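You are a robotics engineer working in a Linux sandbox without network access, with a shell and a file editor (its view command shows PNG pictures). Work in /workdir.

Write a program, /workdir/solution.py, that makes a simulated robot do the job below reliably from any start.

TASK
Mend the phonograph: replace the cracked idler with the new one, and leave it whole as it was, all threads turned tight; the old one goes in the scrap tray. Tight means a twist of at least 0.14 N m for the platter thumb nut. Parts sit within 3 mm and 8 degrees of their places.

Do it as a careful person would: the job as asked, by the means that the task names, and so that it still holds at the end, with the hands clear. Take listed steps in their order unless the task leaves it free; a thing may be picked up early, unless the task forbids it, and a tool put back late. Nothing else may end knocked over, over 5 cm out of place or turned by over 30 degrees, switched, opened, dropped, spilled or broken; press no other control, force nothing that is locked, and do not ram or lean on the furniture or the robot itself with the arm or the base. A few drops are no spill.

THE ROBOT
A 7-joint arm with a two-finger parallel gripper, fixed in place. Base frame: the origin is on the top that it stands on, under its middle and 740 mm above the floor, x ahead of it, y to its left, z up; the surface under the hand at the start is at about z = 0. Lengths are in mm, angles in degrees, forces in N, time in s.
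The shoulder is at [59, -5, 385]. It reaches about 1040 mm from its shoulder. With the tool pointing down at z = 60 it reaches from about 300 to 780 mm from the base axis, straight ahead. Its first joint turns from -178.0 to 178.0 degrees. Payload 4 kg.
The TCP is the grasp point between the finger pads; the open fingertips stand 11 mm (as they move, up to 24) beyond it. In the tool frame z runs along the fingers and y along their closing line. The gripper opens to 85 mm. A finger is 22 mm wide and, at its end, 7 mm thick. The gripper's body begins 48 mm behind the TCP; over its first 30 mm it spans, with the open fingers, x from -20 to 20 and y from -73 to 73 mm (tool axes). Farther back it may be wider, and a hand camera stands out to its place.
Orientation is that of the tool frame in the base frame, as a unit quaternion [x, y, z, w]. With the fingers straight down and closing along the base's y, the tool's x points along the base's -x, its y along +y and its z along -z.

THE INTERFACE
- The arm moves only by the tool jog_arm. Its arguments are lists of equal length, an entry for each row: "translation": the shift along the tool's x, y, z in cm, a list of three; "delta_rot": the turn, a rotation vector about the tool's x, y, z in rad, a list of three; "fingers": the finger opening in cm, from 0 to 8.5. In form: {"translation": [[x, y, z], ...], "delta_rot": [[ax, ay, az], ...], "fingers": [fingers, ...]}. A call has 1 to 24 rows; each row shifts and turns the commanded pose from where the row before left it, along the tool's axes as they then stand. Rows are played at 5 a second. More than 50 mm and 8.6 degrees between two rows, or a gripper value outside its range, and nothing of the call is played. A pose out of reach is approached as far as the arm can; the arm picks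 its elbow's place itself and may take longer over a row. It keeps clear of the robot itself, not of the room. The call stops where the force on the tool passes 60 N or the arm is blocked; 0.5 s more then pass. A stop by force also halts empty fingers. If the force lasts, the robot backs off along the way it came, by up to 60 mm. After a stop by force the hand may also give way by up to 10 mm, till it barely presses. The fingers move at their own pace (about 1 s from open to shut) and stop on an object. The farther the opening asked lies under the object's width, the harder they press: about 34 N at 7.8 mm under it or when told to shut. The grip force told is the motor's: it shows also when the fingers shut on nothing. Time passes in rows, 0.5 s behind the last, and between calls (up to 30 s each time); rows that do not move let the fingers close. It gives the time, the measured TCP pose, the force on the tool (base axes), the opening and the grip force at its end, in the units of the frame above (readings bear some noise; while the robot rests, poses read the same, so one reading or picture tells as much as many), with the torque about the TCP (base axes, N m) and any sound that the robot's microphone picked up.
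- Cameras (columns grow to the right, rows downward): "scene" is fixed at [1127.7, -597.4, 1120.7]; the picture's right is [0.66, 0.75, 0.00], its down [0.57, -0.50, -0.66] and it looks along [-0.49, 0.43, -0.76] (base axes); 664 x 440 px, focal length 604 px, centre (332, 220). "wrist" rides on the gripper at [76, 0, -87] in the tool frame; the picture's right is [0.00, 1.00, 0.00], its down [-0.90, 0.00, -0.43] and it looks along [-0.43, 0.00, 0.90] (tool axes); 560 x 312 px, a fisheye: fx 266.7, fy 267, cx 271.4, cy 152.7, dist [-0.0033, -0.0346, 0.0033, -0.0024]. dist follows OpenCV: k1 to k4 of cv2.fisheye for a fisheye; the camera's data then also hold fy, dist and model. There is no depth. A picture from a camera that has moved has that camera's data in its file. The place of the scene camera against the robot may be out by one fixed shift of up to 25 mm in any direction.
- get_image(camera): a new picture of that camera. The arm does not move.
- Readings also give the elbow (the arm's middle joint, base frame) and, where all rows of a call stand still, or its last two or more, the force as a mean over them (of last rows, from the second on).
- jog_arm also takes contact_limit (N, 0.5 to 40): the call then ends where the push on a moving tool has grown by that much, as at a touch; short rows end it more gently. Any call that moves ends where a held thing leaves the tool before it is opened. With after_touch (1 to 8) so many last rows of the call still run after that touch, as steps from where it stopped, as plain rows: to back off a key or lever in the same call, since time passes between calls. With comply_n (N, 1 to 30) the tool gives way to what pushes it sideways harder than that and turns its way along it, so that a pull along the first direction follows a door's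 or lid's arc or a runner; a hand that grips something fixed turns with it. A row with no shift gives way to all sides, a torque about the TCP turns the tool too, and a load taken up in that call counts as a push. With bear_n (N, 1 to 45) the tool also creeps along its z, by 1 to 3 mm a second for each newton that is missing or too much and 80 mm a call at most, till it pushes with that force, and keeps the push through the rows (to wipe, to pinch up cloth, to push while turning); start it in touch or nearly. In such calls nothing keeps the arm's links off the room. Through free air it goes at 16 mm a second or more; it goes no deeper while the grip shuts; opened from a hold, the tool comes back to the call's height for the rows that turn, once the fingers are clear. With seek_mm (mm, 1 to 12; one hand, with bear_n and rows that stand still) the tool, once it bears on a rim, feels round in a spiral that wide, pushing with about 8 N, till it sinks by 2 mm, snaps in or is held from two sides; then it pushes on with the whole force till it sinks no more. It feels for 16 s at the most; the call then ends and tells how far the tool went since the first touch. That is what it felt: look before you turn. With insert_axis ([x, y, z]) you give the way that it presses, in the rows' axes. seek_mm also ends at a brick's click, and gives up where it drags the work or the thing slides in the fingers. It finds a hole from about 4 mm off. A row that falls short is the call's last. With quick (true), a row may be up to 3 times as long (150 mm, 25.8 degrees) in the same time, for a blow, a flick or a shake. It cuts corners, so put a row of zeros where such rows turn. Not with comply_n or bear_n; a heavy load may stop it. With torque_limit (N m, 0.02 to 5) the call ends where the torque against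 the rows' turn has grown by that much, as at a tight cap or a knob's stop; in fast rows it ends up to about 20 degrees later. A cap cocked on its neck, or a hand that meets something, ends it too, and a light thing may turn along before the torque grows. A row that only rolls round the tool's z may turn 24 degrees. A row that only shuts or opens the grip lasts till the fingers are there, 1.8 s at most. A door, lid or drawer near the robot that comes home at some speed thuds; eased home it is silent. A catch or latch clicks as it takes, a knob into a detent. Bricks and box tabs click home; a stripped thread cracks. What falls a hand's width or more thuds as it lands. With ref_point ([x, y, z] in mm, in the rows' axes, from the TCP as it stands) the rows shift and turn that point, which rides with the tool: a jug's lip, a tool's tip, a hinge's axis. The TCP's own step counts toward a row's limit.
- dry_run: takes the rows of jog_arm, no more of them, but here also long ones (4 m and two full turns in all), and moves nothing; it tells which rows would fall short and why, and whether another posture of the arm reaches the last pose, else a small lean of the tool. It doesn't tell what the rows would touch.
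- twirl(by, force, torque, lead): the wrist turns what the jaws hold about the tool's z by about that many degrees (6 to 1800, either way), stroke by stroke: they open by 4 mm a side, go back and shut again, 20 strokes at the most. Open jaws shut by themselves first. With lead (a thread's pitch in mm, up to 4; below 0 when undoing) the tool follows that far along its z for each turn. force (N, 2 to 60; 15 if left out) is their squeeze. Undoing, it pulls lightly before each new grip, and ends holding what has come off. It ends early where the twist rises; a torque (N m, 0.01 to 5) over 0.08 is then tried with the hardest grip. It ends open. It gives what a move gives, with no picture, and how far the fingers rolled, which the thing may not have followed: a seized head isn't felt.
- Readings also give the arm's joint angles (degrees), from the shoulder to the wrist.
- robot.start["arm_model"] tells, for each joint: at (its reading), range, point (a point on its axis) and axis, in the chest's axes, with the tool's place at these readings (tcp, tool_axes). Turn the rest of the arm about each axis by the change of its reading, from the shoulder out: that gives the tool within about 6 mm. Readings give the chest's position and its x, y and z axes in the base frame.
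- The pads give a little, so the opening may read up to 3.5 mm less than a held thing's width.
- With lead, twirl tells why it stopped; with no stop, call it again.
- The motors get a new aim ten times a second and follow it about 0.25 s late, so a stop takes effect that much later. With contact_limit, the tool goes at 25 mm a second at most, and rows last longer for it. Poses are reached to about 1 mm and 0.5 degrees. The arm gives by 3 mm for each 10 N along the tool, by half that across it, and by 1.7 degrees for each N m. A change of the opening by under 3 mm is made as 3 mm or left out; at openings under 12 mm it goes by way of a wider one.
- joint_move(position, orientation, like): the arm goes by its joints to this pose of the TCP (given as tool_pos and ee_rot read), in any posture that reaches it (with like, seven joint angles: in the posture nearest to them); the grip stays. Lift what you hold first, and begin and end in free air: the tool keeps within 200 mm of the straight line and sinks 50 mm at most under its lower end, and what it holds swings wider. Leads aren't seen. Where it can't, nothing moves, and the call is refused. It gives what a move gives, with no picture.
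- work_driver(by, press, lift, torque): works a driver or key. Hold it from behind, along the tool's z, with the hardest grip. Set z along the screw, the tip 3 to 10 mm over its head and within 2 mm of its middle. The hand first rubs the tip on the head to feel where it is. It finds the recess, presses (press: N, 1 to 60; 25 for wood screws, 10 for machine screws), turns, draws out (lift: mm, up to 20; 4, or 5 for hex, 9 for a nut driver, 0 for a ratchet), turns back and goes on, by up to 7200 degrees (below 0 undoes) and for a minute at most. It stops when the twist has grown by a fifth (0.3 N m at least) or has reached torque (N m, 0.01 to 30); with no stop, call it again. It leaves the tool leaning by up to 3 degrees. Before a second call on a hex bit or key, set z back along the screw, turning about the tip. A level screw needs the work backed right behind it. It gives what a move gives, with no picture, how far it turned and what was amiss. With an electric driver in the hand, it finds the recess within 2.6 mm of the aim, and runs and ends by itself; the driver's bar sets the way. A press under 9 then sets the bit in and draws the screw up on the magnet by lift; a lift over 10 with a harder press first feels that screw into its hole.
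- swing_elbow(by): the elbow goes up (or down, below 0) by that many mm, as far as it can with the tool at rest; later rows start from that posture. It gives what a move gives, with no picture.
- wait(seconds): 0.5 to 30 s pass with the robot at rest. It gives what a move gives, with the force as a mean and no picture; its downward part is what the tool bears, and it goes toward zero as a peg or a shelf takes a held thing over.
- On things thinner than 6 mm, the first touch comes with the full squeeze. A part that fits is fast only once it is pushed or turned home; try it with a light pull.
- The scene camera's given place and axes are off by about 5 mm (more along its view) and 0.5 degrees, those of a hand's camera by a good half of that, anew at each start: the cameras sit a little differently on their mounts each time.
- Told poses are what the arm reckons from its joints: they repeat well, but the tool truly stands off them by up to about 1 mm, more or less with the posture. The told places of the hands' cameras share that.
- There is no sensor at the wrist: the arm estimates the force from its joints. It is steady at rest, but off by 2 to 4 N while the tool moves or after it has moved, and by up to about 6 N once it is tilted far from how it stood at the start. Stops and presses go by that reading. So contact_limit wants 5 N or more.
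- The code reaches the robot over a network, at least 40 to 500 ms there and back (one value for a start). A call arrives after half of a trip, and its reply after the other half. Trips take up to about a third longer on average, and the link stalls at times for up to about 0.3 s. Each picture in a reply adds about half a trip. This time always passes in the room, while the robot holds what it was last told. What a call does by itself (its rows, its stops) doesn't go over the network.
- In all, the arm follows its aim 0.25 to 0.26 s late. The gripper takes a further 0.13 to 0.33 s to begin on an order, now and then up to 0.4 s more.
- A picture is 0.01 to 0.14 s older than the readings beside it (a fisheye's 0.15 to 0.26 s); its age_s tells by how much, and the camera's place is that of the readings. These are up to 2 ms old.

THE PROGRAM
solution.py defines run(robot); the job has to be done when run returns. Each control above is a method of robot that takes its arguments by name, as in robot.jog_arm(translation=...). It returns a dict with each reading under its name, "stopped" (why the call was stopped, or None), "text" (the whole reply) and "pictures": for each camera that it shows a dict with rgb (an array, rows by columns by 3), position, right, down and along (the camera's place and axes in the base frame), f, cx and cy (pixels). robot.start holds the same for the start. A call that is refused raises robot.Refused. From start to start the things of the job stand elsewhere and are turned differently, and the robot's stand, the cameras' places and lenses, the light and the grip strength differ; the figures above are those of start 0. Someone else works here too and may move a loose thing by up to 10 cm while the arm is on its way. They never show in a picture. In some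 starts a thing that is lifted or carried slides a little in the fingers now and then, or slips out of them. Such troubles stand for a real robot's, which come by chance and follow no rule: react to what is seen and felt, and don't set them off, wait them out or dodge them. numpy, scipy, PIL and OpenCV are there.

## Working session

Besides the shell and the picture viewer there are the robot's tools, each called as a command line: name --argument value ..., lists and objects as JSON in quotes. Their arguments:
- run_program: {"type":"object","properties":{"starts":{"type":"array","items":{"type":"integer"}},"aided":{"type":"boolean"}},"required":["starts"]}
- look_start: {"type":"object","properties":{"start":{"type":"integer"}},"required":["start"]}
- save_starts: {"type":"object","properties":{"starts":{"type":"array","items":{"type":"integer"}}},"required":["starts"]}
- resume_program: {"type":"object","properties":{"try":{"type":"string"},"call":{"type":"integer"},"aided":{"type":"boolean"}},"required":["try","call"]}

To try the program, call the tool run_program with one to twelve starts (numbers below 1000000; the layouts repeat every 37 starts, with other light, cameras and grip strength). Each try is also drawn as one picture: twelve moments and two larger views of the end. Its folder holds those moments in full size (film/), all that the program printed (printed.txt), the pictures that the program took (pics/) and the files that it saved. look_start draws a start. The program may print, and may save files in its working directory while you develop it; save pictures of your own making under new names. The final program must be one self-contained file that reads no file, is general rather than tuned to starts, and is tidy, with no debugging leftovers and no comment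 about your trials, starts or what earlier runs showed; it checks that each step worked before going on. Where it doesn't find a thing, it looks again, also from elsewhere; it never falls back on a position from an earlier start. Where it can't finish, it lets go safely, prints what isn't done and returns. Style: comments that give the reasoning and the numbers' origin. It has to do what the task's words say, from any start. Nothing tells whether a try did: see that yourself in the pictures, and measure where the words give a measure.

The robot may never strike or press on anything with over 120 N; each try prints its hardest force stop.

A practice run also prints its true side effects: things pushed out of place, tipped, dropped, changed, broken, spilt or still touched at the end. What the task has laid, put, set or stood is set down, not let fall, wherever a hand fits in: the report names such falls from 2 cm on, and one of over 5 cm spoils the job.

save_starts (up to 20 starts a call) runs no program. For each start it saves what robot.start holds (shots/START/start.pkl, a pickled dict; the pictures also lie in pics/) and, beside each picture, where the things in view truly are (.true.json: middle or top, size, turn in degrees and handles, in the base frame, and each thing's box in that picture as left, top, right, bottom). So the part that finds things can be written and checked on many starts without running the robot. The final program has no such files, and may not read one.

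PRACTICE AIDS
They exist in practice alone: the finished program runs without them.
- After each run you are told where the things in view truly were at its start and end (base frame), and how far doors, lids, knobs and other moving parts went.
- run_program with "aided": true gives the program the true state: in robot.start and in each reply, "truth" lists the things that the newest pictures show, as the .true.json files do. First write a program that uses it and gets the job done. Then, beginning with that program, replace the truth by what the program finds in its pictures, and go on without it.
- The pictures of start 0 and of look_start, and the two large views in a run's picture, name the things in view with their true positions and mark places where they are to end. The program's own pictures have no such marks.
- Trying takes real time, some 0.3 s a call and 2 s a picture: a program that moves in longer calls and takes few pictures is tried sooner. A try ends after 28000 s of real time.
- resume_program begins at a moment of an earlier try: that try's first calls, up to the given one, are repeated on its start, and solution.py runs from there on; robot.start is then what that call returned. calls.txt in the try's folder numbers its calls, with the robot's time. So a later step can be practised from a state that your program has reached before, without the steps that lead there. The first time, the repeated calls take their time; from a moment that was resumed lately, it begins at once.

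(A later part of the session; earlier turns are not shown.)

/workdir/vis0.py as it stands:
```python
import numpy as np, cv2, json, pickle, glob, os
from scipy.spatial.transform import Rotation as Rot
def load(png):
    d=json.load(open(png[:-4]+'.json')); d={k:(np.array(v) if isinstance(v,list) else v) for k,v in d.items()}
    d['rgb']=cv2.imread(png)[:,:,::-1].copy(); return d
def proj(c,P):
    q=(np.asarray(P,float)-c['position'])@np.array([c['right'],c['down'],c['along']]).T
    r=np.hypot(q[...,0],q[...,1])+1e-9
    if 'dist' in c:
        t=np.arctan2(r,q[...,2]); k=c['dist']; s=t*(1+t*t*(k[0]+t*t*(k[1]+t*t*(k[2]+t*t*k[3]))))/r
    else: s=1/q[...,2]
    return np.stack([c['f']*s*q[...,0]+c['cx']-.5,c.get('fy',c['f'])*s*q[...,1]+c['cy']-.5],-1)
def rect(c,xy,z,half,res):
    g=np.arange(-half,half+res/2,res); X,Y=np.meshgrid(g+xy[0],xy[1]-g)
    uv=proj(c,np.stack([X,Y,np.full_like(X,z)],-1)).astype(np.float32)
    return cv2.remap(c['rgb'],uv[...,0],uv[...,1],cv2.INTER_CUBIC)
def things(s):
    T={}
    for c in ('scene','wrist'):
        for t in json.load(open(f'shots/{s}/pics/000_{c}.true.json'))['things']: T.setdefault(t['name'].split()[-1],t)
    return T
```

run_program --starts '[0,1,3,5,9,10,11,18,19,27,29,31]' --aided true

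```text
start 0: the program ran to its end; ended at 46 s after 28 calls; force stops 0; side effects: none; picture: runs/015_start0/film.png
truly, at the start (base frame, mm): phonograph deck middle [387.0, -48.0, 61.0], turned -4.0 degrees; new idler middle [731.0, -88.0, 6.0], turned 80.0 degrees; phonograph platter middle [357.0, -46.0, 87.0], turned -4.0 degrees; platter thumb nut middle [357.0, -46.0, 120.0], turned -4.0 degrees; scrap tray top [742.0, 46.0, 4.0], turned 76.0 degrees
truly, at the end (base frame, mm): phonograph deck middle [387.0, -48.0, 61.0], turned -4.0 degrees; new idler middle [731.0, -88.0, 6.0], turned 80.0 degrees; phonograph platter middle [357.0, -46.0, 87.0], turned -4.0 degrees; platter thumb nut middle [357.0, -46.0, 120.0], turned -4.0 degrees; scrap tray top [742.0, 46.0, 4.0], turned 76.0 degrees; phonograph leaflet middle [688.0, 234.0, 133.0], turned 0.0 degrees; scrap tray middle [742.0, 46.0, 11.0], turned 76.0 degrees
[8.0, 6.2, 19.2, 105.3, -2.1, 68.8, -143.4]
[-21.4, 7.2, -14.0, 104.1, 2.0, 69.1, -92.2]
PIC survey [395.4, -51.7, 379.7] [-0.652, 0.758, 0.002, 0.002] [-21.7, 6.9, -13.9, 104.5, 1.5, 68.8, -91.3]
PIC survey [395.4, -51.5, 380.1] [0.997, -0.075, 0.003, 0.0] [-26.9, 7.1, -20.1, 104.5, 2.6, 68.6, -2.7]
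PIC survey [395.7, -51.3, 380.4] [0.759, 0.651, 0.0, -0.001] [-37.4, 8.4, -32.4, 103.9, 4.7, 69.2, 84.8]
PIC cal [356.6, -45.6, 230.4] [0.564, 0.826, 0.001, 0.002] [-36.0, 18.5, -33.2, 127.0, 16.4, 38.3, 102.4]
PIC cal [356.8, -46.1, 229.9] [0.997, -0.075, 0.002, 0.0] [-11.8, 15.4, -3.4, 127.7, 1.6, 36.7, -1.2]
PIC cal [356.7, -45.8, 230.3] [-0.433, 0.901, 0.0, -0.001] [10.0, 15.8, 23.1, 128.2, -9.9, 37.9, -108.6]
PIC cal [356.8, -46.0, 164.6] [-0.652, 0.759, 0.001, -0.002] [-0.6, 25.5, 10.7, 132.3, -11.3, 23.2, -78.0]
PIC cal [357.2, -46.5, 164.8] [0.997, -0.077, 0.001, 0.002] [-20.3, 26.5, -14.7, 131.8, 17.1, 23.4, -17.5]
PIC cal [357.4, -46.2, 165.2] [0.758, 0.652, 0.0, -0.002] [-38.4, 31.8, -39.2, 130.9, 41.1, 30.2, 48.0]
PIC far [658.2, 39.9, 359.0] [0.999, 0.034, -0.001, -0.001] [-8.7, 46.5, -32.4, 50.6, 22.8, 88.0, -11.9]
PIC far [657.8, 40.0, 359.3] [0.683, 0.73, 0.001, 0.0] [-14.3, 50.6, -51.3, 50.7, 37.1, 91.5, 71.0]
GRIP 27.0

start 1: the program ran to its end; ended at 58 s after 28 calls; force stops 0; side effects: none; picture: runs/015_start1/film.png
truly, at the start (base frame, mm): phonograph deck middle [449.0, 194.0, 61.0], turned 96.0 degrees; new idler middle [618.0, 330.0, 6.0], turned -86.0 degrees; phonograph platter middle [452.0, 164.0, 87.0], turned 96.0 degrees; platter thumb nut middle [452.0, 164.0, 120.0], turned 96.0 degrees; scrap tray top [565.0, 570.0, 4.0], turned 39.0 degrees; phonograph leaflet middle [257.0, 460.0, 133.0], turned 45.0 degrees
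truly, at the end (base frame, mm): phonograph deck middle [449.0, 194.0, 61.0], turned 96.0 degrees; new idler middle [618.0, 330.0, 6.0], turned -86.0 degrees; phonograph platter middle [452.0, 164.0, 87.0], turned 96.0 degrees; platter thumb nut middle [452.0, 164.0, 120.0], turned 96.0 degrees; scrap tray top [565.0, 570.0, 4.0], turned 39.0 degrees; phonograph leaflet middle [257.0, 460.0, 133.0], turned 45.0 degrees; scrap tray middle [565.0, 570.0, 11.0], turned 39.0 degrees
[30.5, 17.4, 10.7, 90.6, -3.3, 72.4, 124.7]
[23.4, 17.3, 1.3, 90.7, -0.5, 71.9, -89.1]
PIC survey [451.2, 164.0, 379.6] [0.833, -0.553, 0.0, -0.001] [23.4, 17.2, 1.3, 90.8, -0.5, 71.9, -89.2]
PIC survey [451.7, 164.0, 379.7] [0.981, 0.196, -0.001, 0.001] [11.9, 18.3, -14.7, 90.1, 4.9, 72.3, -4.7]
PIC survey [451.7, 164.1, 380.0] [0.555, 0.832, -0.001, 0.0] [-1.6, 20.9, -34.1, 89.6, 12.1, 73.3, 78.4]
PIC cal [451.7, 164.3, 230.0] [0.321, 0.947, -0.001, 0.0] [-1.9, 33.2, -36.1, 104.7, 24.9, 50.2, 96.6]
PIC cal [451.9, 163.8, 230.1] [0.981, 0.196, 0.001, -0.001] [19.5, 28.0, -4.1, 105.6, 2.6, 46.3, -2.3]
PIC cal [451.8, 164.2, 230.1] [-0.661, 0.751, 0.001, 0.002] [42.1, 29.3, 27.9, 106.7, -18.0, 48.2, -102.5]
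PIC cal [451.3, 164.5, 165.0] [0.832, -0.555, -0.001, 0.003] [34.1, 35.6, 16.5, 109.5, -15.7, 37.4, -75.4]
PIC cal [451.8, 164.3, 165.2] [0.981, 0.196, 0.001, 0.002] [17.0, 35.4, -8.2, 109.1, 8.5, 36.0, -8.0]
PIC cal [451.8, 164.2, 165.2] [0.555, 0.832, 0.001, 0.0] [0.5, 39.9, -32.7, 108.4, 32.0, 40.9, 60.5]
PIC far [457.7, 448.9, 360.3] [0.912, 0.411, -0.002, -0.001] [39.5, 44.9, -22.5, 50.4, 15.5, 87.2, -8.1]
PIC far [457.8, 448.4, 359.8] [0.354, 0.935, 0.002, 0.001] [33.1, 47.9, -41.0, 50.8, 29.1, 89.2, 74.8]
GRIP 33.0

start 3: the program crashed; ended at 40 s after 22 calls; force stops 0; side effects: none; picture: runs/015_start3/film.png
truly, at the start (base frame, mm): phonograph deck middle [414.0, 13.0, 61.0], turned -8.0 degrees; new idler middle [867.0, -114.0, 6.0], turned -118.0 degrees; phonograph platter middle [385.0, 17.0, 87.0], turned -8.0 degrees; platter thumb nut middle [385.0, 17.0, 120.0], turned -8.0 degrees; scrap tray top [676.0, -195.0, 4.0], turned -29.0 degrees; scrap tray middle [676.0, -195.0, 11.0], turned -29.0 degrees
truly, at the end (base frame, mm): phonograph deck middle [414.0, 13.0, 61.0], turned -8.0 degrees; new idler middle [867.0, -114.0, 6.0], turned -118.0 degrees; phonograph platter middle [385.0, 17.0, 87.0], turned -8.0 degrees; platter thumb nut middle [385.0, 17.0, 120.0], turned -8.0 degrees; scrap tray top [676.0, -195.0, 4.0], turned -29.0 degrees; phonograph leaflet middle [483.0, 257.0, 133.0], turned -2.0 degrees
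[-5.0, 6.9, -8.8, 104.4, 1.2, 69.0, -139.9]
[-8.0, 7.1, -12.3, 104.2, 1.7, 69.2, -91.7]
PIC survey [398.8, 17.2, 380.1] [0.725, -0.688, 0.002, -0.003] [-8.3, 6.5, -12.2, 104.9, 1.4, 68.4, -91.2]
PIC survey [399.6, 17.1, 379.8] [1.0, 0.026, 0.002, -0.001] [-14.1, 7.1, -18.7, 104.4, 2.3, 68.6, -2.3]
PIC survey [399.2, 17.3, 379.9] [0.689, 0.725, 0.0, 0.002] [-24.6, 8.2, -31.2, 104.1, 4.8, 68.9, 84.8]
PIC cal [384.2, 17.1, 229.8] [0.478, 0.878, 0.002, -0.002] [-24.5, 21.8, -34.5, 122.7, 18.4, 40.5, 100.7]
PIC cal [384.5, 16.9, 229.5] [1.0, 0.026, 0.0, 0.0] [0.0, 18.0, -3.4, 123.6, 1.7, 38.4, -1.6]
PIC cal [384.7, 16.9, 230.1] [-0.522, 0.853, -0.002, 0.002] [23.9, 18.5, 26.4, 124.5, -12.8, 39.2, -105.7]
PIC cal [384.4, 17.0, 164.9] [0.726, -0.688, 0.001, 0.001] [13.1, 27.3, 13.4, 128.3, -13.8, 25.7, -75.5]
PIC cal [384.5, 17.0, 165.0] [1.0, 0.027, -0.001, 0.002] [-5.3, 27.9, -10.8, 127.4, 12.1, 25.7, -12.2]
PIC cal [384.7, 16.8, 165.0] [0.69, 0.724, 0.0, 0.001] [-24.0, 32.8, -36.4, 126.9, 38.3, 31.5, 51.1]
Traceback (most recent call last):
  File "solution.py", line 160, in run
    tray=np.array(T['scrap tray']['top'][:2]); az=a.outward(tray)
                  ~~~~~~~~~~~~~~~^^^^^^^
KeyError: 'top'

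start 5: the program ran to its end; ended at 54 s after 28 calls; force stops 0; side effects: none; picture: runs/015_start5/film.png
truly, at the start (base frame, mm): phonograph deck middle [435.0, 56.0, 61.0], turned 33.0 degrees; new idler middle [592.0, 222.0, 6.0], turned -10.0 degrees; phonograph platter middle [410.0, 40.0, 87.0], turned 33.0 degrees; platter thumb nut middle [410.0, 40.0, 120.0], turned 33.0 degrees; scrap tray top [692.0, 370.0, 4.0], turned 10.0 degrees
truly, at the end (base frame, mm): phonograph deck middle [435.0, 56.0, 61.0], turned 33.0 degrees; new idler middle [592.0, 222.0, 6.0], turned -10.0 degrees; phonograph platter middle [410.0, 40.0, 87.0], turned 33.0 degrees; platter thumb nut middle [410.0, 40.0, 120.0], turned 33.0 degrees; scrap tray top [692.0, 370.0, 4.0], turned 10.0 degrees; scrap tray middle [692.0, 370.0, 11.0], turned 10.0 degrees; phonograph leaflet middle [304.0, 379.0, 133.0], turned 25.0 degrees
[50.9, 9.7, 52.1, 104.5, -7.9, 69.5, -152.6]
[-3.3, 8.5, -11.0, 102.5, 1.8, 69.3, -91.7]
PIC survey [410.7, 41.1, 379.9] [0.746, -0.666, 0.002, -0.001] [-3.0, 8.3, -11.1, 102.7, 1.9, 68.8, -92.1]
PIC survey [410.3, 40.8, 380.2] [0.998, 0.056, 0.0, -0.001] [-10.4, 9.0, -19.5, 102.3, 3.1, 69.2, -3.5]
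PIC survey [410.1, 40.5, 380.5] [0.668, 0.744, 0.002, 0.001] [-18.7, 9.7, -29.2, 102.3, 5.0, 69.1, 84.2]
PIC cal [409.4, 40.9, 230.3] [0.451, 0.893, -0.001, -0.002] [-18.9, 24.6, -33.2, 117.8, 19.4, 43.1, 100.0]
PIC cal [410.2, 40.1, 230.1] [0.998, 0.056, 0.001, 0.0] [5.0, 20.6, -1.7, 118.9, 1.0, 40.4, -1.0]
PIC cal [409.7, 39.9, 230.3] [-0.55, 0.835, 0.0, 0.002] [28.6, 21.7, 29.0, 119.9, -15.7, 41.8, -102.8]
PIC cal [409.7, 40.3, 164.9] [0.746, -0.666, 0.0, 0.001] [18.5, 29.5, 16.1, 123.3, -16.2, 29.2, -73.7]
PIC cal [410.2, 40.6, 164.9] [0.999, 0.054, 0.0, 0.001] [0.1, 29.7, -8.5, 122.6, 9.0, 28.2, -9.2]
PIC cal [410.0, 40.2, 165.1] [0.667, 0.745, -0.002, 0.002] [-17.3, 33.9, -32.8, 122.0, 34.0, 33.3, 56.0]
PIC far [578.0, 304.1, 359.3] [0.965, 0.264, -0.002, 0.0] [19.5, 45.9, -28.1, 50.2, 19.8, 87.8, -10.2]
PIC far [577.3, 304.0, 358.8] [0.498, 0.867, 0.0, 0.001] [13.8, 49.2, -45.8, 50.7, 33.1, 90.2, 72.8]
GRIP 25.8

start 9: the program ran to its end; ended at 54 s after 28 calls; force stops 0; side effects: none; picture: runs/015_start9/film.png
truly, at the start (base frame, mm): phonograph deck middle [274.0, 308.0, 61.0], turned 33.0 degrees; new idler middle [544.0, 461.0, 6.0], turned 164.0 degrees; phonograph platter middle [249.0, 291.0, 87.0], turned 33.0 degrees; platter thumb nut middle [249.0, 291.0, 120.0], turned 33.0 degrees; scrap tray top [459.0, 525.0, 4.0], turned 47.0 degrees; phonograph leaflet middle [14.0, 497.0, 133.0], turned 37.0 degrees
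truly, at the end (base frame, mm): phonograph deck middle [274.0, 308.0, 61.0], turned 33.0 degrees; new idler middle [544.0, 461.0, 6.0], turned 164.0 degrees; phonograph platter middle [249.0, 291.0, 87.0], turned 33.0 degrees; platter thumb nut middle [249.0, 291.0, 120.0], turned 33.0 degrees; scrap tray top [459.0, 525.0, 4.0], turned 47.0 degrees; scrap tray middle [459.0, 525.0, 11.0], turned 47.0 degrees
[60.9, 7.1, 4.9, 103.9, -0.8, 68.9, 91.4]
[54.4, 7.4, -2.6, 103.7, 0.2, 69.0, -89.8]
PIC survey [248.7, 290.9, 379.7] [0.958, -0.286, -0.001, 0.0] [54.4, 7.4, -2.6, 103.7, 0.2, 69.0, -90.3]
PIC survey [249.6, 290.6, 379.9] [0.879, 0.477, 0.001, 0.002] [46.2, 7.8, -12.1, 103.4, 1.9, 69.0, -1.9]
PIC survey [249.5, 291.1, 380.2] [0.285, 0.959, 0.0, -0.001] [37.3, 8.5, -22.2, 103.0, 3.3, 69.1, 86.4]
PIC cal [248.7, 291.0, 230.4] [0.028, 1.0, -0.002, -0.001] [35.5, 22.9, -27.7, 118.8, 15.7, 41.9, 103.6]
PIC cal [249.1, 291.2, 230.0] [0.879, 0.477, 0.0, -0.001] [59.1, 20.1, 3.1, 119.8, -1.8, 40.2, 2.2]
PIC cal [249.4, 290.6, 229.9] [0.852, -0.524, 0.001, -0.003] [83.1, 21.8, 34.1, 121.1, -18.0, 41.7, -100.6]
PIC cal [249.0, 291.5, 165.2] [0.959, -0.284, -0.002, -0.002] [70.8, 29.3, 19.1, 124.4, -19.8, 29.1, -69.6]
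PIC cal [249.2, 291.0, 165.3] [0.879, 0.476, 0.0, 0.0] [52.2, 29.0, -6.1, 123.6, 6.4, 27.7, -6.4]
PIC cal [249.1, 291.2, 165.6] [0.284, 0.959, 0.001, 0.001] [34.8, 32.6, -30.0, 123.1, 31.1, 31.6, 59.1]
PIC far [423.5, 477.8, 358.9] [0.896, 0.444, -0.002, 0.002] [46.2, 44.3, -16.3, 50.6, 11.5, 86.6, -6.1]
PIC far [423.6, 477.9, 358.5] [0.321, 0.947, -0.002, 0.001] [39.9, 46.9, -34.0, 50.5, 24.3, 88.3, 77.1]
GRIP 28.3

start 10: the program crashed; ended at 47 s after 22 calls; force stops 0; side effects: none; picture: runs/015_start10/film.png
truly, at the start (base frame, mm): phonograph deck middle [712.0, -11.0, 61.0], turned 138.0 degrees; new idler middle [341.0, 183.0, 6.0], turned -93.0 degrees; phonograph platter middle [734.0, -31.0, 87.0], turned 138.0 degrees; platter thumb nut middle [734.0, -31.0, 120.0], turned 138.0 degrees; scrap tray top [403.0, 21.0, 4.0], turned 2.0 degrees; phonograph leaflet middle [477.0, -316.0, 133.0], turned -176.0 degrees; scrap tray middle [403.0, 21.0, 11.0], turned 2.0 degrees
truly, at the end (base frame, mm): phonograph deck middle [712.0, -11.0, 61.0], turned 138.0 degrees; new idler middle [341.0, 183.0, 6.0], turned -93.0 degrees; phonograph platter middle [734.0, -31.0, 87.0], turned 138.0 degrees; platter thumb nut middle [734.0, -31.0, 120.0], turned 138.0 degrees; scrap tray top [403.0, 21.0, 4.0], turned 2.0 degrees; phonograph leaflet middle [477.0, -316.0, 133.0], turned -176.0 degrees; scrap tray middle [403.0, 21.0, 11.0], turned 2.0 degrees
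[16.0, 43.2, 44.7, 55.5, -28.5, 90.7, -152.5]
[9.2, 40.2, 27.2, 55.6, -17.2, 87.5, -79.8]
PIC survey [639.0, -26.8, 380.5] [-0.69, 0.724, -0.001, 0.001] [9.1, 40.2, 27.2, 55.5, -17.2, 87.6, -79.8]
PIC survey [639.1, -26.6, 380.6] [1.0, -0.024, -0.003, 0.001] [0.5, 39.5, 7.3, 54.1, -4.5, 87.0, 2.7]
PIC survey [639.2, -26.4, 380.9] [0.722, 0.692, 0.0, -0.001] [-8.2, 40.1, -12.6, 53.8, 8.0, 86.9, 85.7]
PIC cal [734.1, -30.9, 229.7] [0.519, 0.855, 0.001, 0.002] [-7.6, 61.1, -16.7, 39.8, 14.7, 80.2, 114.4]
PIC cal [733.9, -30.7, 230.5] [1.0, -0.023, -0.002, -0.001] [-1.6, 60.4, 4.1, 39.2, -3.7, 80.8, 1.6]
PIC cal [734.0, -31.0, 230.0] [-0.48, 0.877, 0.0, 0.001] [4.5, 60.8, 24.4, 40.7, -21.5, 81.5, -111.3]
PIC cal [733.9, -30.8, 164.8] [-0.691, 0.723, 0.001, -0.001] [3.8, 64.0, 20.1, 45.1, -18.8, 73.4, -81.7]
PIC cal [734.0, -31.0, 165.3] [1.0, -0.024, 0.0, 0.002] [-1.7, 63.3, 3.1, 45.0, -2.7, 71.7, 1.2]
PIC cal [734.0, -30.7, 165.2] [0.724, 0.69, 0.0, 0.001] [-7.2, 64.2, -14.1, 44.7, 13.4, 72.2, 84.1]
Traceback (most recent call last):
  File "solution.py", line 160, in run
    tray=np.array(T['scrap tray']['top'][:2]); az=a.outward(tray)
                  ~~~~~~~~~~~~~~~^^^^^^^
KeyError: 'top'

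start 11: the program crashed; ended at 37 s after 22 calls; force stops 0; side effects: none; picture: runs/015_start11/film.png
truly, at the start (base frame, mm): phonograph deck middle [375.0, -9.0, 61.0], turned 4.0 degrees; new idler middle [869.0, -76.0, 6.0], turned -25.0 degrees; phonograph platter middle [345.0, -12.0, 87.0], turned 4.0 degrees; platter thumb nut middle [345.0, -12.0, 120.0], turned 4.0 degrees; scrap tray top [703.0, -67.0, 4.0], turned -93.0 degrees; scrap tray middle [703.0, -67.0, 11.0], turned -93.0 degrees
truly, at the end (base frame, mm): phonograph deck middle [375.0, -9.0, 61.0], turned 4.0 degrees; new idler middle [869.0, -76.0, 6.0], turned -25.0 degrees; phonograph platter middle [345.0, -12.0, 87.0], turned 4.0 degrees; platter thumb nut middle [345.0, -12.0, 120.0], turned 4.0 degrees; scrap tray top [703.0, -67.0, 4.0], turned -93.0 degrees
[24.2, 6.1, 29.9, 105.9, -3.2, 68.6, -152.8]
[-13.5, 6.9, -11.8, 104.4, 1.2, 68.9, -91.2]
PIC survey [400.1, -13.7, 380.7] [-0.691, 0.723, -0.003, -0.002] [-12.9, 6.8, -12.1, 104.4, 1.9, 68.9, -92.3]
PIC survey [399.9, -13.4, 380.3] [1.0, -0.021, -0.001, 0.002] [-23.2, 7.7, -23.7, 104.0, 3.5, 69.1, -4.0]
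PIC survey [400.1, -13.8, 380.3] [0.722, 0.692, 0.001, 0.001] [-33.2, 8.7, -35.1, 103.9, 5.3, 69.0, 84.1]
PIC cal [344.9, -11.0, 230.5] [0.516, 0.856, -0.002, 0.0] [-31.8, 17.4, -35.8, 129.1, 16.8, 37.9, 101.6]
PIC cal [345.4, -12.0, 230.0] [1.0, -0.02, -0.001, -0.002] [-8.6, 14.1, -6.7, 129.8, 2.4, 36.3, -2.2]
PIC cal [344.9, -11.6, 230.4] [-0.482, 0.876, -0.001, 0.001] [14.7, 13.7, 20.4, 130.9, -7.8, 36.3, -110.8]
PIC cal [345.7, -11.6, 165.2] [-0.692, 0.722, 0.001, 0.001] [3.4, 24.3, 8.0, 134.9, -9.6, 21.3, -79.7]
PIC cal [345.1, -11.4, 164.7] [1.0, -0.024, 0.0, 0.002] [-15.2, 25.7, -16.6, 134.4, 19.9, 22.1, -21.1]
PIC cal [345.6, -11.9, 164.9] [0.722, 0.691, 0.001, 0.0] [-34.5, 31.8, -42.5, 133.6, 45.6, 29.7, 42.6]
Traceback (most recent call last):
  File "solution.py", line 160, in run
    tray=np.array(T['scrap tray']['top'][:2]); az=a.outward(tray)
                  ~~~~~~~~~~~~~~~^^^^^^^
KeyError: 'top'

start 18: the program ran to its end; ended at 50 s after 28 calls; force stops 0; side effects: none; picture: runs/015_start18/film.png
truly, at the start (base frame, mm): phonograph deck middle [278.0, -282.0, 61.0], turned -80.0 degrees; new idler middle [386.0, -540.0, 6.0], turned 76.0 degrees; phonograph platter middle [273.0, -253.0, 87.0], turned -80.0 degrees; platter thumb nut middle [273.0, -253.0, 120.0], turned -80.0 degrees; scrap tray top [527.0, -574.0, 4.0], turned -152.0 degrees; phonograph leaflet middle [609.0, -215.0, 133.0], turned -44.0 degrees
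truly, at the end (base frame, mm): phonograph deck middle [278.0, -282.0, 61.0], turned -80.0 degrees; new idler middle [386.0, -540.0, 6.0], turned 76.0 degrees; phonograph platter middle [273.0, -253.0, 87.0], turned -80.0 degrees; platter thumb nut middle [273.0, -253.0, 120.0], turned -80.0 degrees; scrap tray top [527.0, -574.0, 4.0], turned -152.0 degrees; scrap tray middle [527.0, -574.0, 11.0], turned -152.0 degrees; phonograph leaflet middle [609.0, -215.0, 133.0], turned -44.0 degrees
[3.4, 9.0, 62.1, 106.3, -8.5, 69.6, -148.5]
[-53.3, 6.7, -3.6, 104.5, 0.5, 69.0, -90.7]
PIC survey [278.6, -259.5, 380.1] [-0.343, 0.939, -0.003, 0.0] [-53.2, 6.2, -3.6, 105.0, 0.6, 68.5, -90.5]
PIC survey [278.6, -259.9, 379.8] [0.907, -0.421, 0.0, -0.001] [-57.5, 6.7, -8.2, 104.6, 0.9, 68.8, -0.7]
PIC survey [278.4, -259.7, 380.0] [0.938, 0.345, 0.001, 0.0] [-66.4, 7.0, -18.1, 104.5, 2.2, 68.7, 87.9]
PIC cal [273.2, -252.2, 230.4] [0.818, 0.575, -0.001, 0.003] [-67.4, 20.0, -22.0, 122.3, 11.9, 39.4, 107.6]
PIC cal [272.9, -253.0, 230.1] [0.907, -0.42, 0.001, -0.002] [-43.5, 18.3, 8.6, 122.9, -4.6, 39.1, 5.5]
PIC cal [273.4, -253.4, 230.6] [-0.088, 0.996, 0.001, -0.003] [-20.0, 21.0, 38.4, 123.3, -19.1, 41.8, -98.9]
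PIC cal [273.5, -252.7, 165.0] [-0.341, 0.94, 0.0, -0.001] [-32.7, 28.5, 22.9, 127.4, -23.2, 28.0, -66.3]
PIC cal [273.2, -253.1, 164.9] [0.907, -0.422, -0.001, 0.0] [-51.3, 27.7, -1.6, 126.7, 1.8, 25.8, -1.7]
PIC cal [273.0, -253.0, 165.2] [0.939, 0.343, 0.0, 0.0] [-70.6, 30.8, -27.4, 126.1, 29.0, 29.1, 61.0]
PIC far [439.3, -464.8, 358.8] [0.903, -0.43, -0.001, 0.0] [-56.4, 43.9, -13.7, 51.0, 9.4, 86.1, -5.1]
PIC far [439.3, -465.3, 359.3] [0.942, 0.336, -0.001, -0.001] [-63.0, 46.5, -32.1, 50.2, 22.8, 88.3, 78.2]
GRIP 31.6

start 19: the program ran to its end; ended at 57 s after 28 calls; force stops 0; side effects: none; picture: runs/015_start19/film.png
truly, at the start (base frame, mm): phonograph deck middle [385.0, 160.0, 61.0], turned -2.0 degrees; new idler middle [594.0, 343.0, 6.0], turned 85.0 degrees; phonograph platter middle [355.0, 161.0, 87.0], turned -2.0 degrees; platter thumb nut middle [355.0, 161.0, 120.0], turned -2.0 degrees; scrap tray top [677.0, 471.0, 4.0], turned 37.0 degrees; phonograph leaflet middle [289.0, 521.0, 133.0], turned 40.0 degrees
truly, at the end (base frame, mm): phonograph deck middle [385.0, 160.0, 61.0], turned -2.0 degrees; new idler middle [594.0, 343.0, 6.0], turned 85.0 degrees; phonograph platter middle [355.0, 161.0, 87.0], turned -2.0 degrees; platter thumb nut middle [355.0, 161.0, 120.0], turned -2.0 degrees; scrap tray top [677.0, 471.0, 4.0], turned 37.0 degrees; scrap tray middle [677.0, 471.0, 11.0], turned 37.0 degrees; phonograph leaflet middle [289.0, 521.0, 133.0], turned 40.0 degrees
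[40.1, 6.1, 12.8, 105.1, -1.3, 68.8, 103.5]
[21.2, 6.9, -8.2, 104.4, 1.1, 69.0, -91.1]
PIC survey [358.5, 162.5, 380.5] [0.86, -0.511, 0.003, -0.001] [21.1, 6.4, -8.2, 104.7, 1.2, 68.6, -91.1]
PIC survey [358.1, 162.8, 380.0] [0.969, 0.247, -0.001, -0.001] [14.5, 7.1, -15.5, 104.3, 1.8, 69.0, -2.0]
PIC survey [358.3, 162.0, 380.4] [0.511, 0.86, 0.002, -0.001] [7.2, 7.4, -23.6, 104.3, 2.9, 68.8, 87.0]
PIC cal [354.8, 161.3, 230.5] [0.271, 0.962, -0.002, 0.0] [6.0, 22.0, -28.9, 120.7, 16.1, 41.1, 103.1]
PIC cal [355.3, 160.9, 230.3] [0.969, 0.247, 0.001, 0.0] [28.7, 18.9, 0.5, 121.7, -0.3, 39.3, 0.6]
PIC cal [355.3, 160.9, 230.7] [-0.698, 0.716, -0.002, 0.002] [53.7, 20.3, 32.2, 122.7, -16.2, 40.7, -102.1]
PIC cal [355.5, 161.6, 165.4] [0.861, -0.509, -0.003, -0.001] [41.2, 28.4, 17.4, 126.2, -18.4, 27.9, -70.7]
PIC cal [355.5, 161.1, 165.3] [0.969, 0.246, -0.001, -0.001] [22.6, 28.4, -7.5, 125.5, 7.6, 26.6, -7.4]
PIC cal [355.1, 160.6, 165.5] [0.51, 0.86, 0.003, 0.001] [4.5, 32.2, -32.2, 125.2, 33.6, 30.8, 56.5]
PIC far [537.5, 364.4, 359.0] [0.948, 0.319, -0.001, 0.004] [28.6, 45.1, -22.6, 50.4, 16.1, 87.1, -8.6]
PIC far [537.0, 364.4, 359.5] [0.444, 0.896, 0.001, 0.0] [22.0, 48.3, -41.5, 50.5, 29.5, 89.5, 74.6]
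GRIP 27.9

start 27: the program crashed; ended at 47 s after 22 calls; force stops 0; side effects: none; picture: runs/015_start27/film.png
truly, at the start (base frame, mm): phonograph deck middle [447.0, 2.0, 61.0], turned 0.0 degrees; new idler middle [698.0, -129.0, 6.0], turned -26.0 degrees; phonograph platter middle [417.0, 2.0, 87.0], turned 0.0 degrees; platter thumb nut middle [417.0, 2.0, 120.0], turned 0.0 degrees; scrap tray top [784.0, -10.0, 4.0], turned -159.0 degrees; phonograph leaflet middle [643.0, 254.0, 133.0], turned 1.0 degrees; scrap tray middle [784.0, -10.0, 11.0], turned -159.0 degrees
truly, at the end (base frame, mm): phonograph deck middle [447.0, 2.0, 61.0], turned 0.0 degrees; new idler middle [698.0, -129.0, 6.0], turned -26.0 degrees; phonograph platter middle [417.0, 2.0, 87.0], turned 0.0 degrees; platter thumb nut middle [417.0, 2.0, 120.0], turned 0.0 degrees; scrap tray top [784.0, -10.0, 4.0], turned -159.0 degrees; phonograph leaflet middle [643.0, 254.0, 133.0], turned 1.0 degrees
[-46.9, 16.6, -59.5, 101.0, 15.0, 71.0, 154.2]
[-12.1, 9.4, -14.4, 101.6, 2.6, 69.5, -92.6]
PIC survey [416.8, 1.7, 380.6] [0.709, -0.705, -0.001, -0.002] [-12.5, 9.2, -14.3, 101.8, 2.1, 69.3, -92.0]
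PIC survey [417.0, 2.1, 380.3] [1.0, 0.0, 0.003, -0.001] [-19.7, 9.7, -23.2, 101.7, 4.0, 69.1, -4.6]
PIC survey [417.2, 2.0, 380.5] [0.705, 0.709, 0.0, 0.001] [-31.1, 11.6, -37.6, 101.1, 7.7, 69.8, 81.7]
PIC cal [416.9, 2.0, 230.3] [0.499, 0.866, 0.0, -0.001] [-27.9, 26.2, -37.5, 116.9, 22.7, 44.2, 96.7]
PIC cal [417.2, 1.8, 230.5] [1.0, 0.004, 0.0, 0.001] [-4.0, 21.3, -5.4, 117.8, 3.1, 41.0, -2.9]
PIC cal [416.9, 2.0, 230.6] [-0.505, 0.863, -0.001, 0.0] [20.1, 21.9, 26.0, 118.9, -14.1, 42.0, -104.7]
PIC cal [416.7, 1.9, 165.2] [0.708, -0.706, -0.003, -0.001] [9.9, 29.7, 13.4, 122.4, -14.1, 29.4, -75.6]
PIC cal [416.7, 1.8, 165.1] [1.0, 0.003, 0.002, 0.001] [-8.8, 30.3, -12.1, 121.9, 12.8, 28.8, -12.6]
PIC cal [416.6, 1.5, 165.2] [0.706, 0.708, 0.001, 0.001] [-26.7, 35.5, -37.2, 121.2, 37.8, 35.0, 52.7]
Traceback (most recent call last):
  File "solution.py", line 160, in run
    tray=np.array(T['scrap tray']['top'][:2]); az=a.outward(tray)
                  ~~~~~~~~~~~~~~~^^^^^^^
KeyError: 'top'

start 29: the program ran to its end; ended at 60 s after 28 calls; force stops 0; side effects: none; picture: runs/015_start29/film.png
truly, at the start (base frame, mm): phonograph deck middle [350.0, 218.0, 61.0], turned -1.0 degrees; new idler middle [656.0, 338.0, 6.0], turned 108.0 degrees; phonograph platter middle [320.0, 218.0, 87.0], turned -1.0 degrees; platter thumb nut middle [320.0, 218.0, 120.0], turned -1.0 degrees; scrap tray top [517.0, 464.0, 4.0], turned 49.0 degrees
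truly, at the end (base frame, mm): phonograph deck middle [350.0, 218.0, 61.0], turned -1.0 degrees; new idler middle [656.0, 338.0, 6.0], turned 108.0 degrees; phonograph platter middle [320.0, 218.0, 87.0], turned -1.0 degrees; platter thumb nut middle [320.0, 218.0, 120.0], turned -1.0 degrees; scrap tray top [517.0, 464.0, 4.0], turned 49.0 degrees; scrap tray middle [517.0, 464.0, 11.0], turned 49.0 degrees; phonograph leaflet middle [242.0, 547.0, 133.0], turned 50.0 degrees
[-18.6, 21.7, -77.9, 103.3, 22.3, 73.2, 152.0]
[21.8, 7.6, -20.5, 104.0, 3.0, 69.2, -93.2]
PIC survey [320.6, 218.7, 380.0] [0.906, -0.423, 0.001, -0.003] [21.5, 7.1, -20.5, 104.5, 2.6, 68.5, -92.7]
PIC survey [320.9, 218.6, 380.0] [0.94, 0.342, 0.002, -0.002] [18.8, 7.4, -23.4, 104.3, 3.0, 68.6, -3.1]
PIC survey [320.7, 218.5, 380.2] [0.422, 0.907, 0.002, -0.002] [10.7, 8.4, -32.8, 103.9, 4.5, 68.9, 85.2]
PIC cal [320.0, 218.0, 229.5] [0.175, 0.985, -0.001, -0.002] [13.5, 23.5, -34.0, 120.1, 19.4, 41.8, 99.8]
PIC cal [320.6, 217.8, 229.7] [0.939, 0.343, 0.001, 0.0] [36.6, 19.5, -3.9, 121.1, 2.0, 39.4, -1.7]
PIC cal [320.0, 217.6, 229.9] [0.766, -0.643, 0.002, -0.002] [60.1, 19.9, 25.7, 122.1, -13.0, 40.3, -105.9]
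PIC cal [320.3, 218.0, 164.7] [0.906, -0.424, 0.0, 0.001] [49.4, 28.4, 12.8, 125.5, -13.2, 27.3, -76.5]
PIC cal [320.4, 217.5, 165.0] [0.94, 0.342, 0.0, -0.001] [30.4, 29.0, -12.2, 124.9, 12.8, 27.2, -12.5]
PIC cal [320.1, 218.0, 165.2] [0.422, 0.906, 0.0, 0.0] [12.9, 34.1, -36.8, 124.2, 37.7, 33.3, 52.4]
PIC far [481.3, 427.8, 359.0] [0.923, 0.385, 0.002, 0.001] [35.3, 45.2, -25.9, 51.0, 18.3, 86.8, -9.9]
PIC far [481.7, 427.2, 359.7] [0.378, 0.926, 0.0, -0.001] [29.2, 49.1, -44.6, 50.2, 31.9, 90.3, 73.8]
GRIP 27.9

start 31: the program ran to its end; ended at 49 s after 28 calls; force stops 0; side effects: none; picture: runs/015_start31/film.png
truly, at the start (base frame, mm): phonograph deck middle [407.0, 62.0, 61.0], turned -5.0 degrees; new idler middle [396.0, -97.0, 6.0], turned -106.0 degrees; phonograph platter middle [377.0, 65.0, 87.0], turned -5.0 degrees; platter thumb nut middle [377.0, 65.0, 120.0], turned -5.0 degrees; scrap tray top [663.0, -44.0, 4.0], turned 106.0 degrees
truly, at the end (base frame, mm): phonograph deck middle [407.0, 62.0, 61.0], turned -5.0 degrees; new idler middle [396.0, -97.0, 6.0], turned -106.0 degrees; phonograph platter middle [377.0, 65.0, 87.0], turned -5.0 degrees; platter thumb nut middle [377.0, 65.0, 120.0], turned -5.0 degrees; scrap tray top [663.0, -44.0, 4.0], turned 106.0 degrees; scrap tray middle [663.0, -44.0, 11.0], turned 106.0 degrees
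[8.7, 6.6, -2.8, 104.5, 0.3, 68.9, -144.3]
[0.4, 7.1, -12.2, 104.2, 1.5, 69.1, -91.3]
PIC survey [392.7, 68.5, 380.7] [0.773, -0.634, 0.002, -0.001] [0.6, 6.7, -12.2, 104.6, 1.6, 68.7, -91.9]
PIC survey [392.3, 68.5, 380.2] [0.995, 0.101, 0.0, 0.0] [-9.6, 7.5, -23.7, 104.2, 3.2, 68.9, -3.6]
PIC survey [392.7, 68.3, 380.2] [0.632, 0.775, -0.001, 0.001] [-16.7, 8.3, -32.1, 104.0, 4.8, 69.0, 84.7]
PIC cal [376.6, 65.6, 230.5] [0.412, 0.911, 0.002, -0.001] [-16.2, 21.6, -34.9, 122.9, 18.6, 40.5, 100.3]
PIC cal [376.9, 65.1, 230.5] [0.995, 0.099, -0.001, 0.0] [8.0, 17.9, -4.2, 123.5, 2.1, 38.7, -2.2]
PIC cal [376.6, 65.6, 230.3] [-0.586, 0.81, -0.001, 0.001] [31.7, 18.2, 25.2, 124.7, -12.0, 39.2, -106.6]
PIC cal [377.0, 64.7, 165.6] [0.775, -0.631, 0.0, -0.001] [20.7, 27.0, 12.3, 128.5, -12.9, 25.5, -76.3]
PIC cal [377.5, 64.8, 165.5] [0.995, 0.102, 0.002, 0.002] [2.5, 27.7, -11.8, 127.9, 13.4, 25.3, -13.4]
PIC cal [377.0, 64.8, 165.6] [0.631, 0.776, 0.001, 0.002] [-16.2, 32.8, -37.5, 127.3, 39.3, 31.6, 50.4]
PIC far [658.6, -43.6, 358.8] [0.999, -0.036, -0.003, -0.001] [-12.4, 45.0, -20.6, 50.2, 14.3, 87.2, -7.4]
PIC far [659.5, -43.4, 359.1] [0.733, 0.68, 0.001, 0.002] [-18.6, 47.7, -38.9, 50.5, 27.8, 88.9, 75.4]
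GRIP 26.4
```

```bash
cd /workdir && ls runs/015_start0/pics | tr '\n' ' '; python3 - <<'E'
from vis0 import *
rows=[]
for s in (0,3,27,29):
    T=things(s); S=T['nut']['centre'][:2]
    fs=sorted(glob.glob(f'runs/015_start{s}/pics/*wrist.png'))[1:]
    r=[rect(load(fs[1]),S,58,200,1.0)[:400,:400], rect(load(fs[4]),S,95,100,.5)[:400,:400], rect(load(fs[7]),S,95,100,.5)[:400,:400], rect(load(fs[4]),S,128,30,.15)[:400,:400],rect(load(fs[7]),S,128,30,.15)[:400,:400]]
    rows.append(np.hstack(r))
cv2.imwrite('v/a.png',np.vstack(rows)[:,:,::-1])
E
```

```text
000_scene.json 000_scene.png 000_wrist.json 000_wrist.png 006_wrist.json 006_wrist.png 008_wrist.json 008_wrist.png 011_wrist.json 011_wrist.png 013_wrist.json 013_wrist.png 016_wrist.json 016_wrist.png 018_wrist.json 018_wrist.png 021_wrist.json 021_wrist.png 023_wrist.json 023_wrist.png 026_wrist.json 026_wrist.png 030_wrist.json 030_wrist.png 032_wrist.json 032_wrist.png 035_scene.json 035_scene.png 
```

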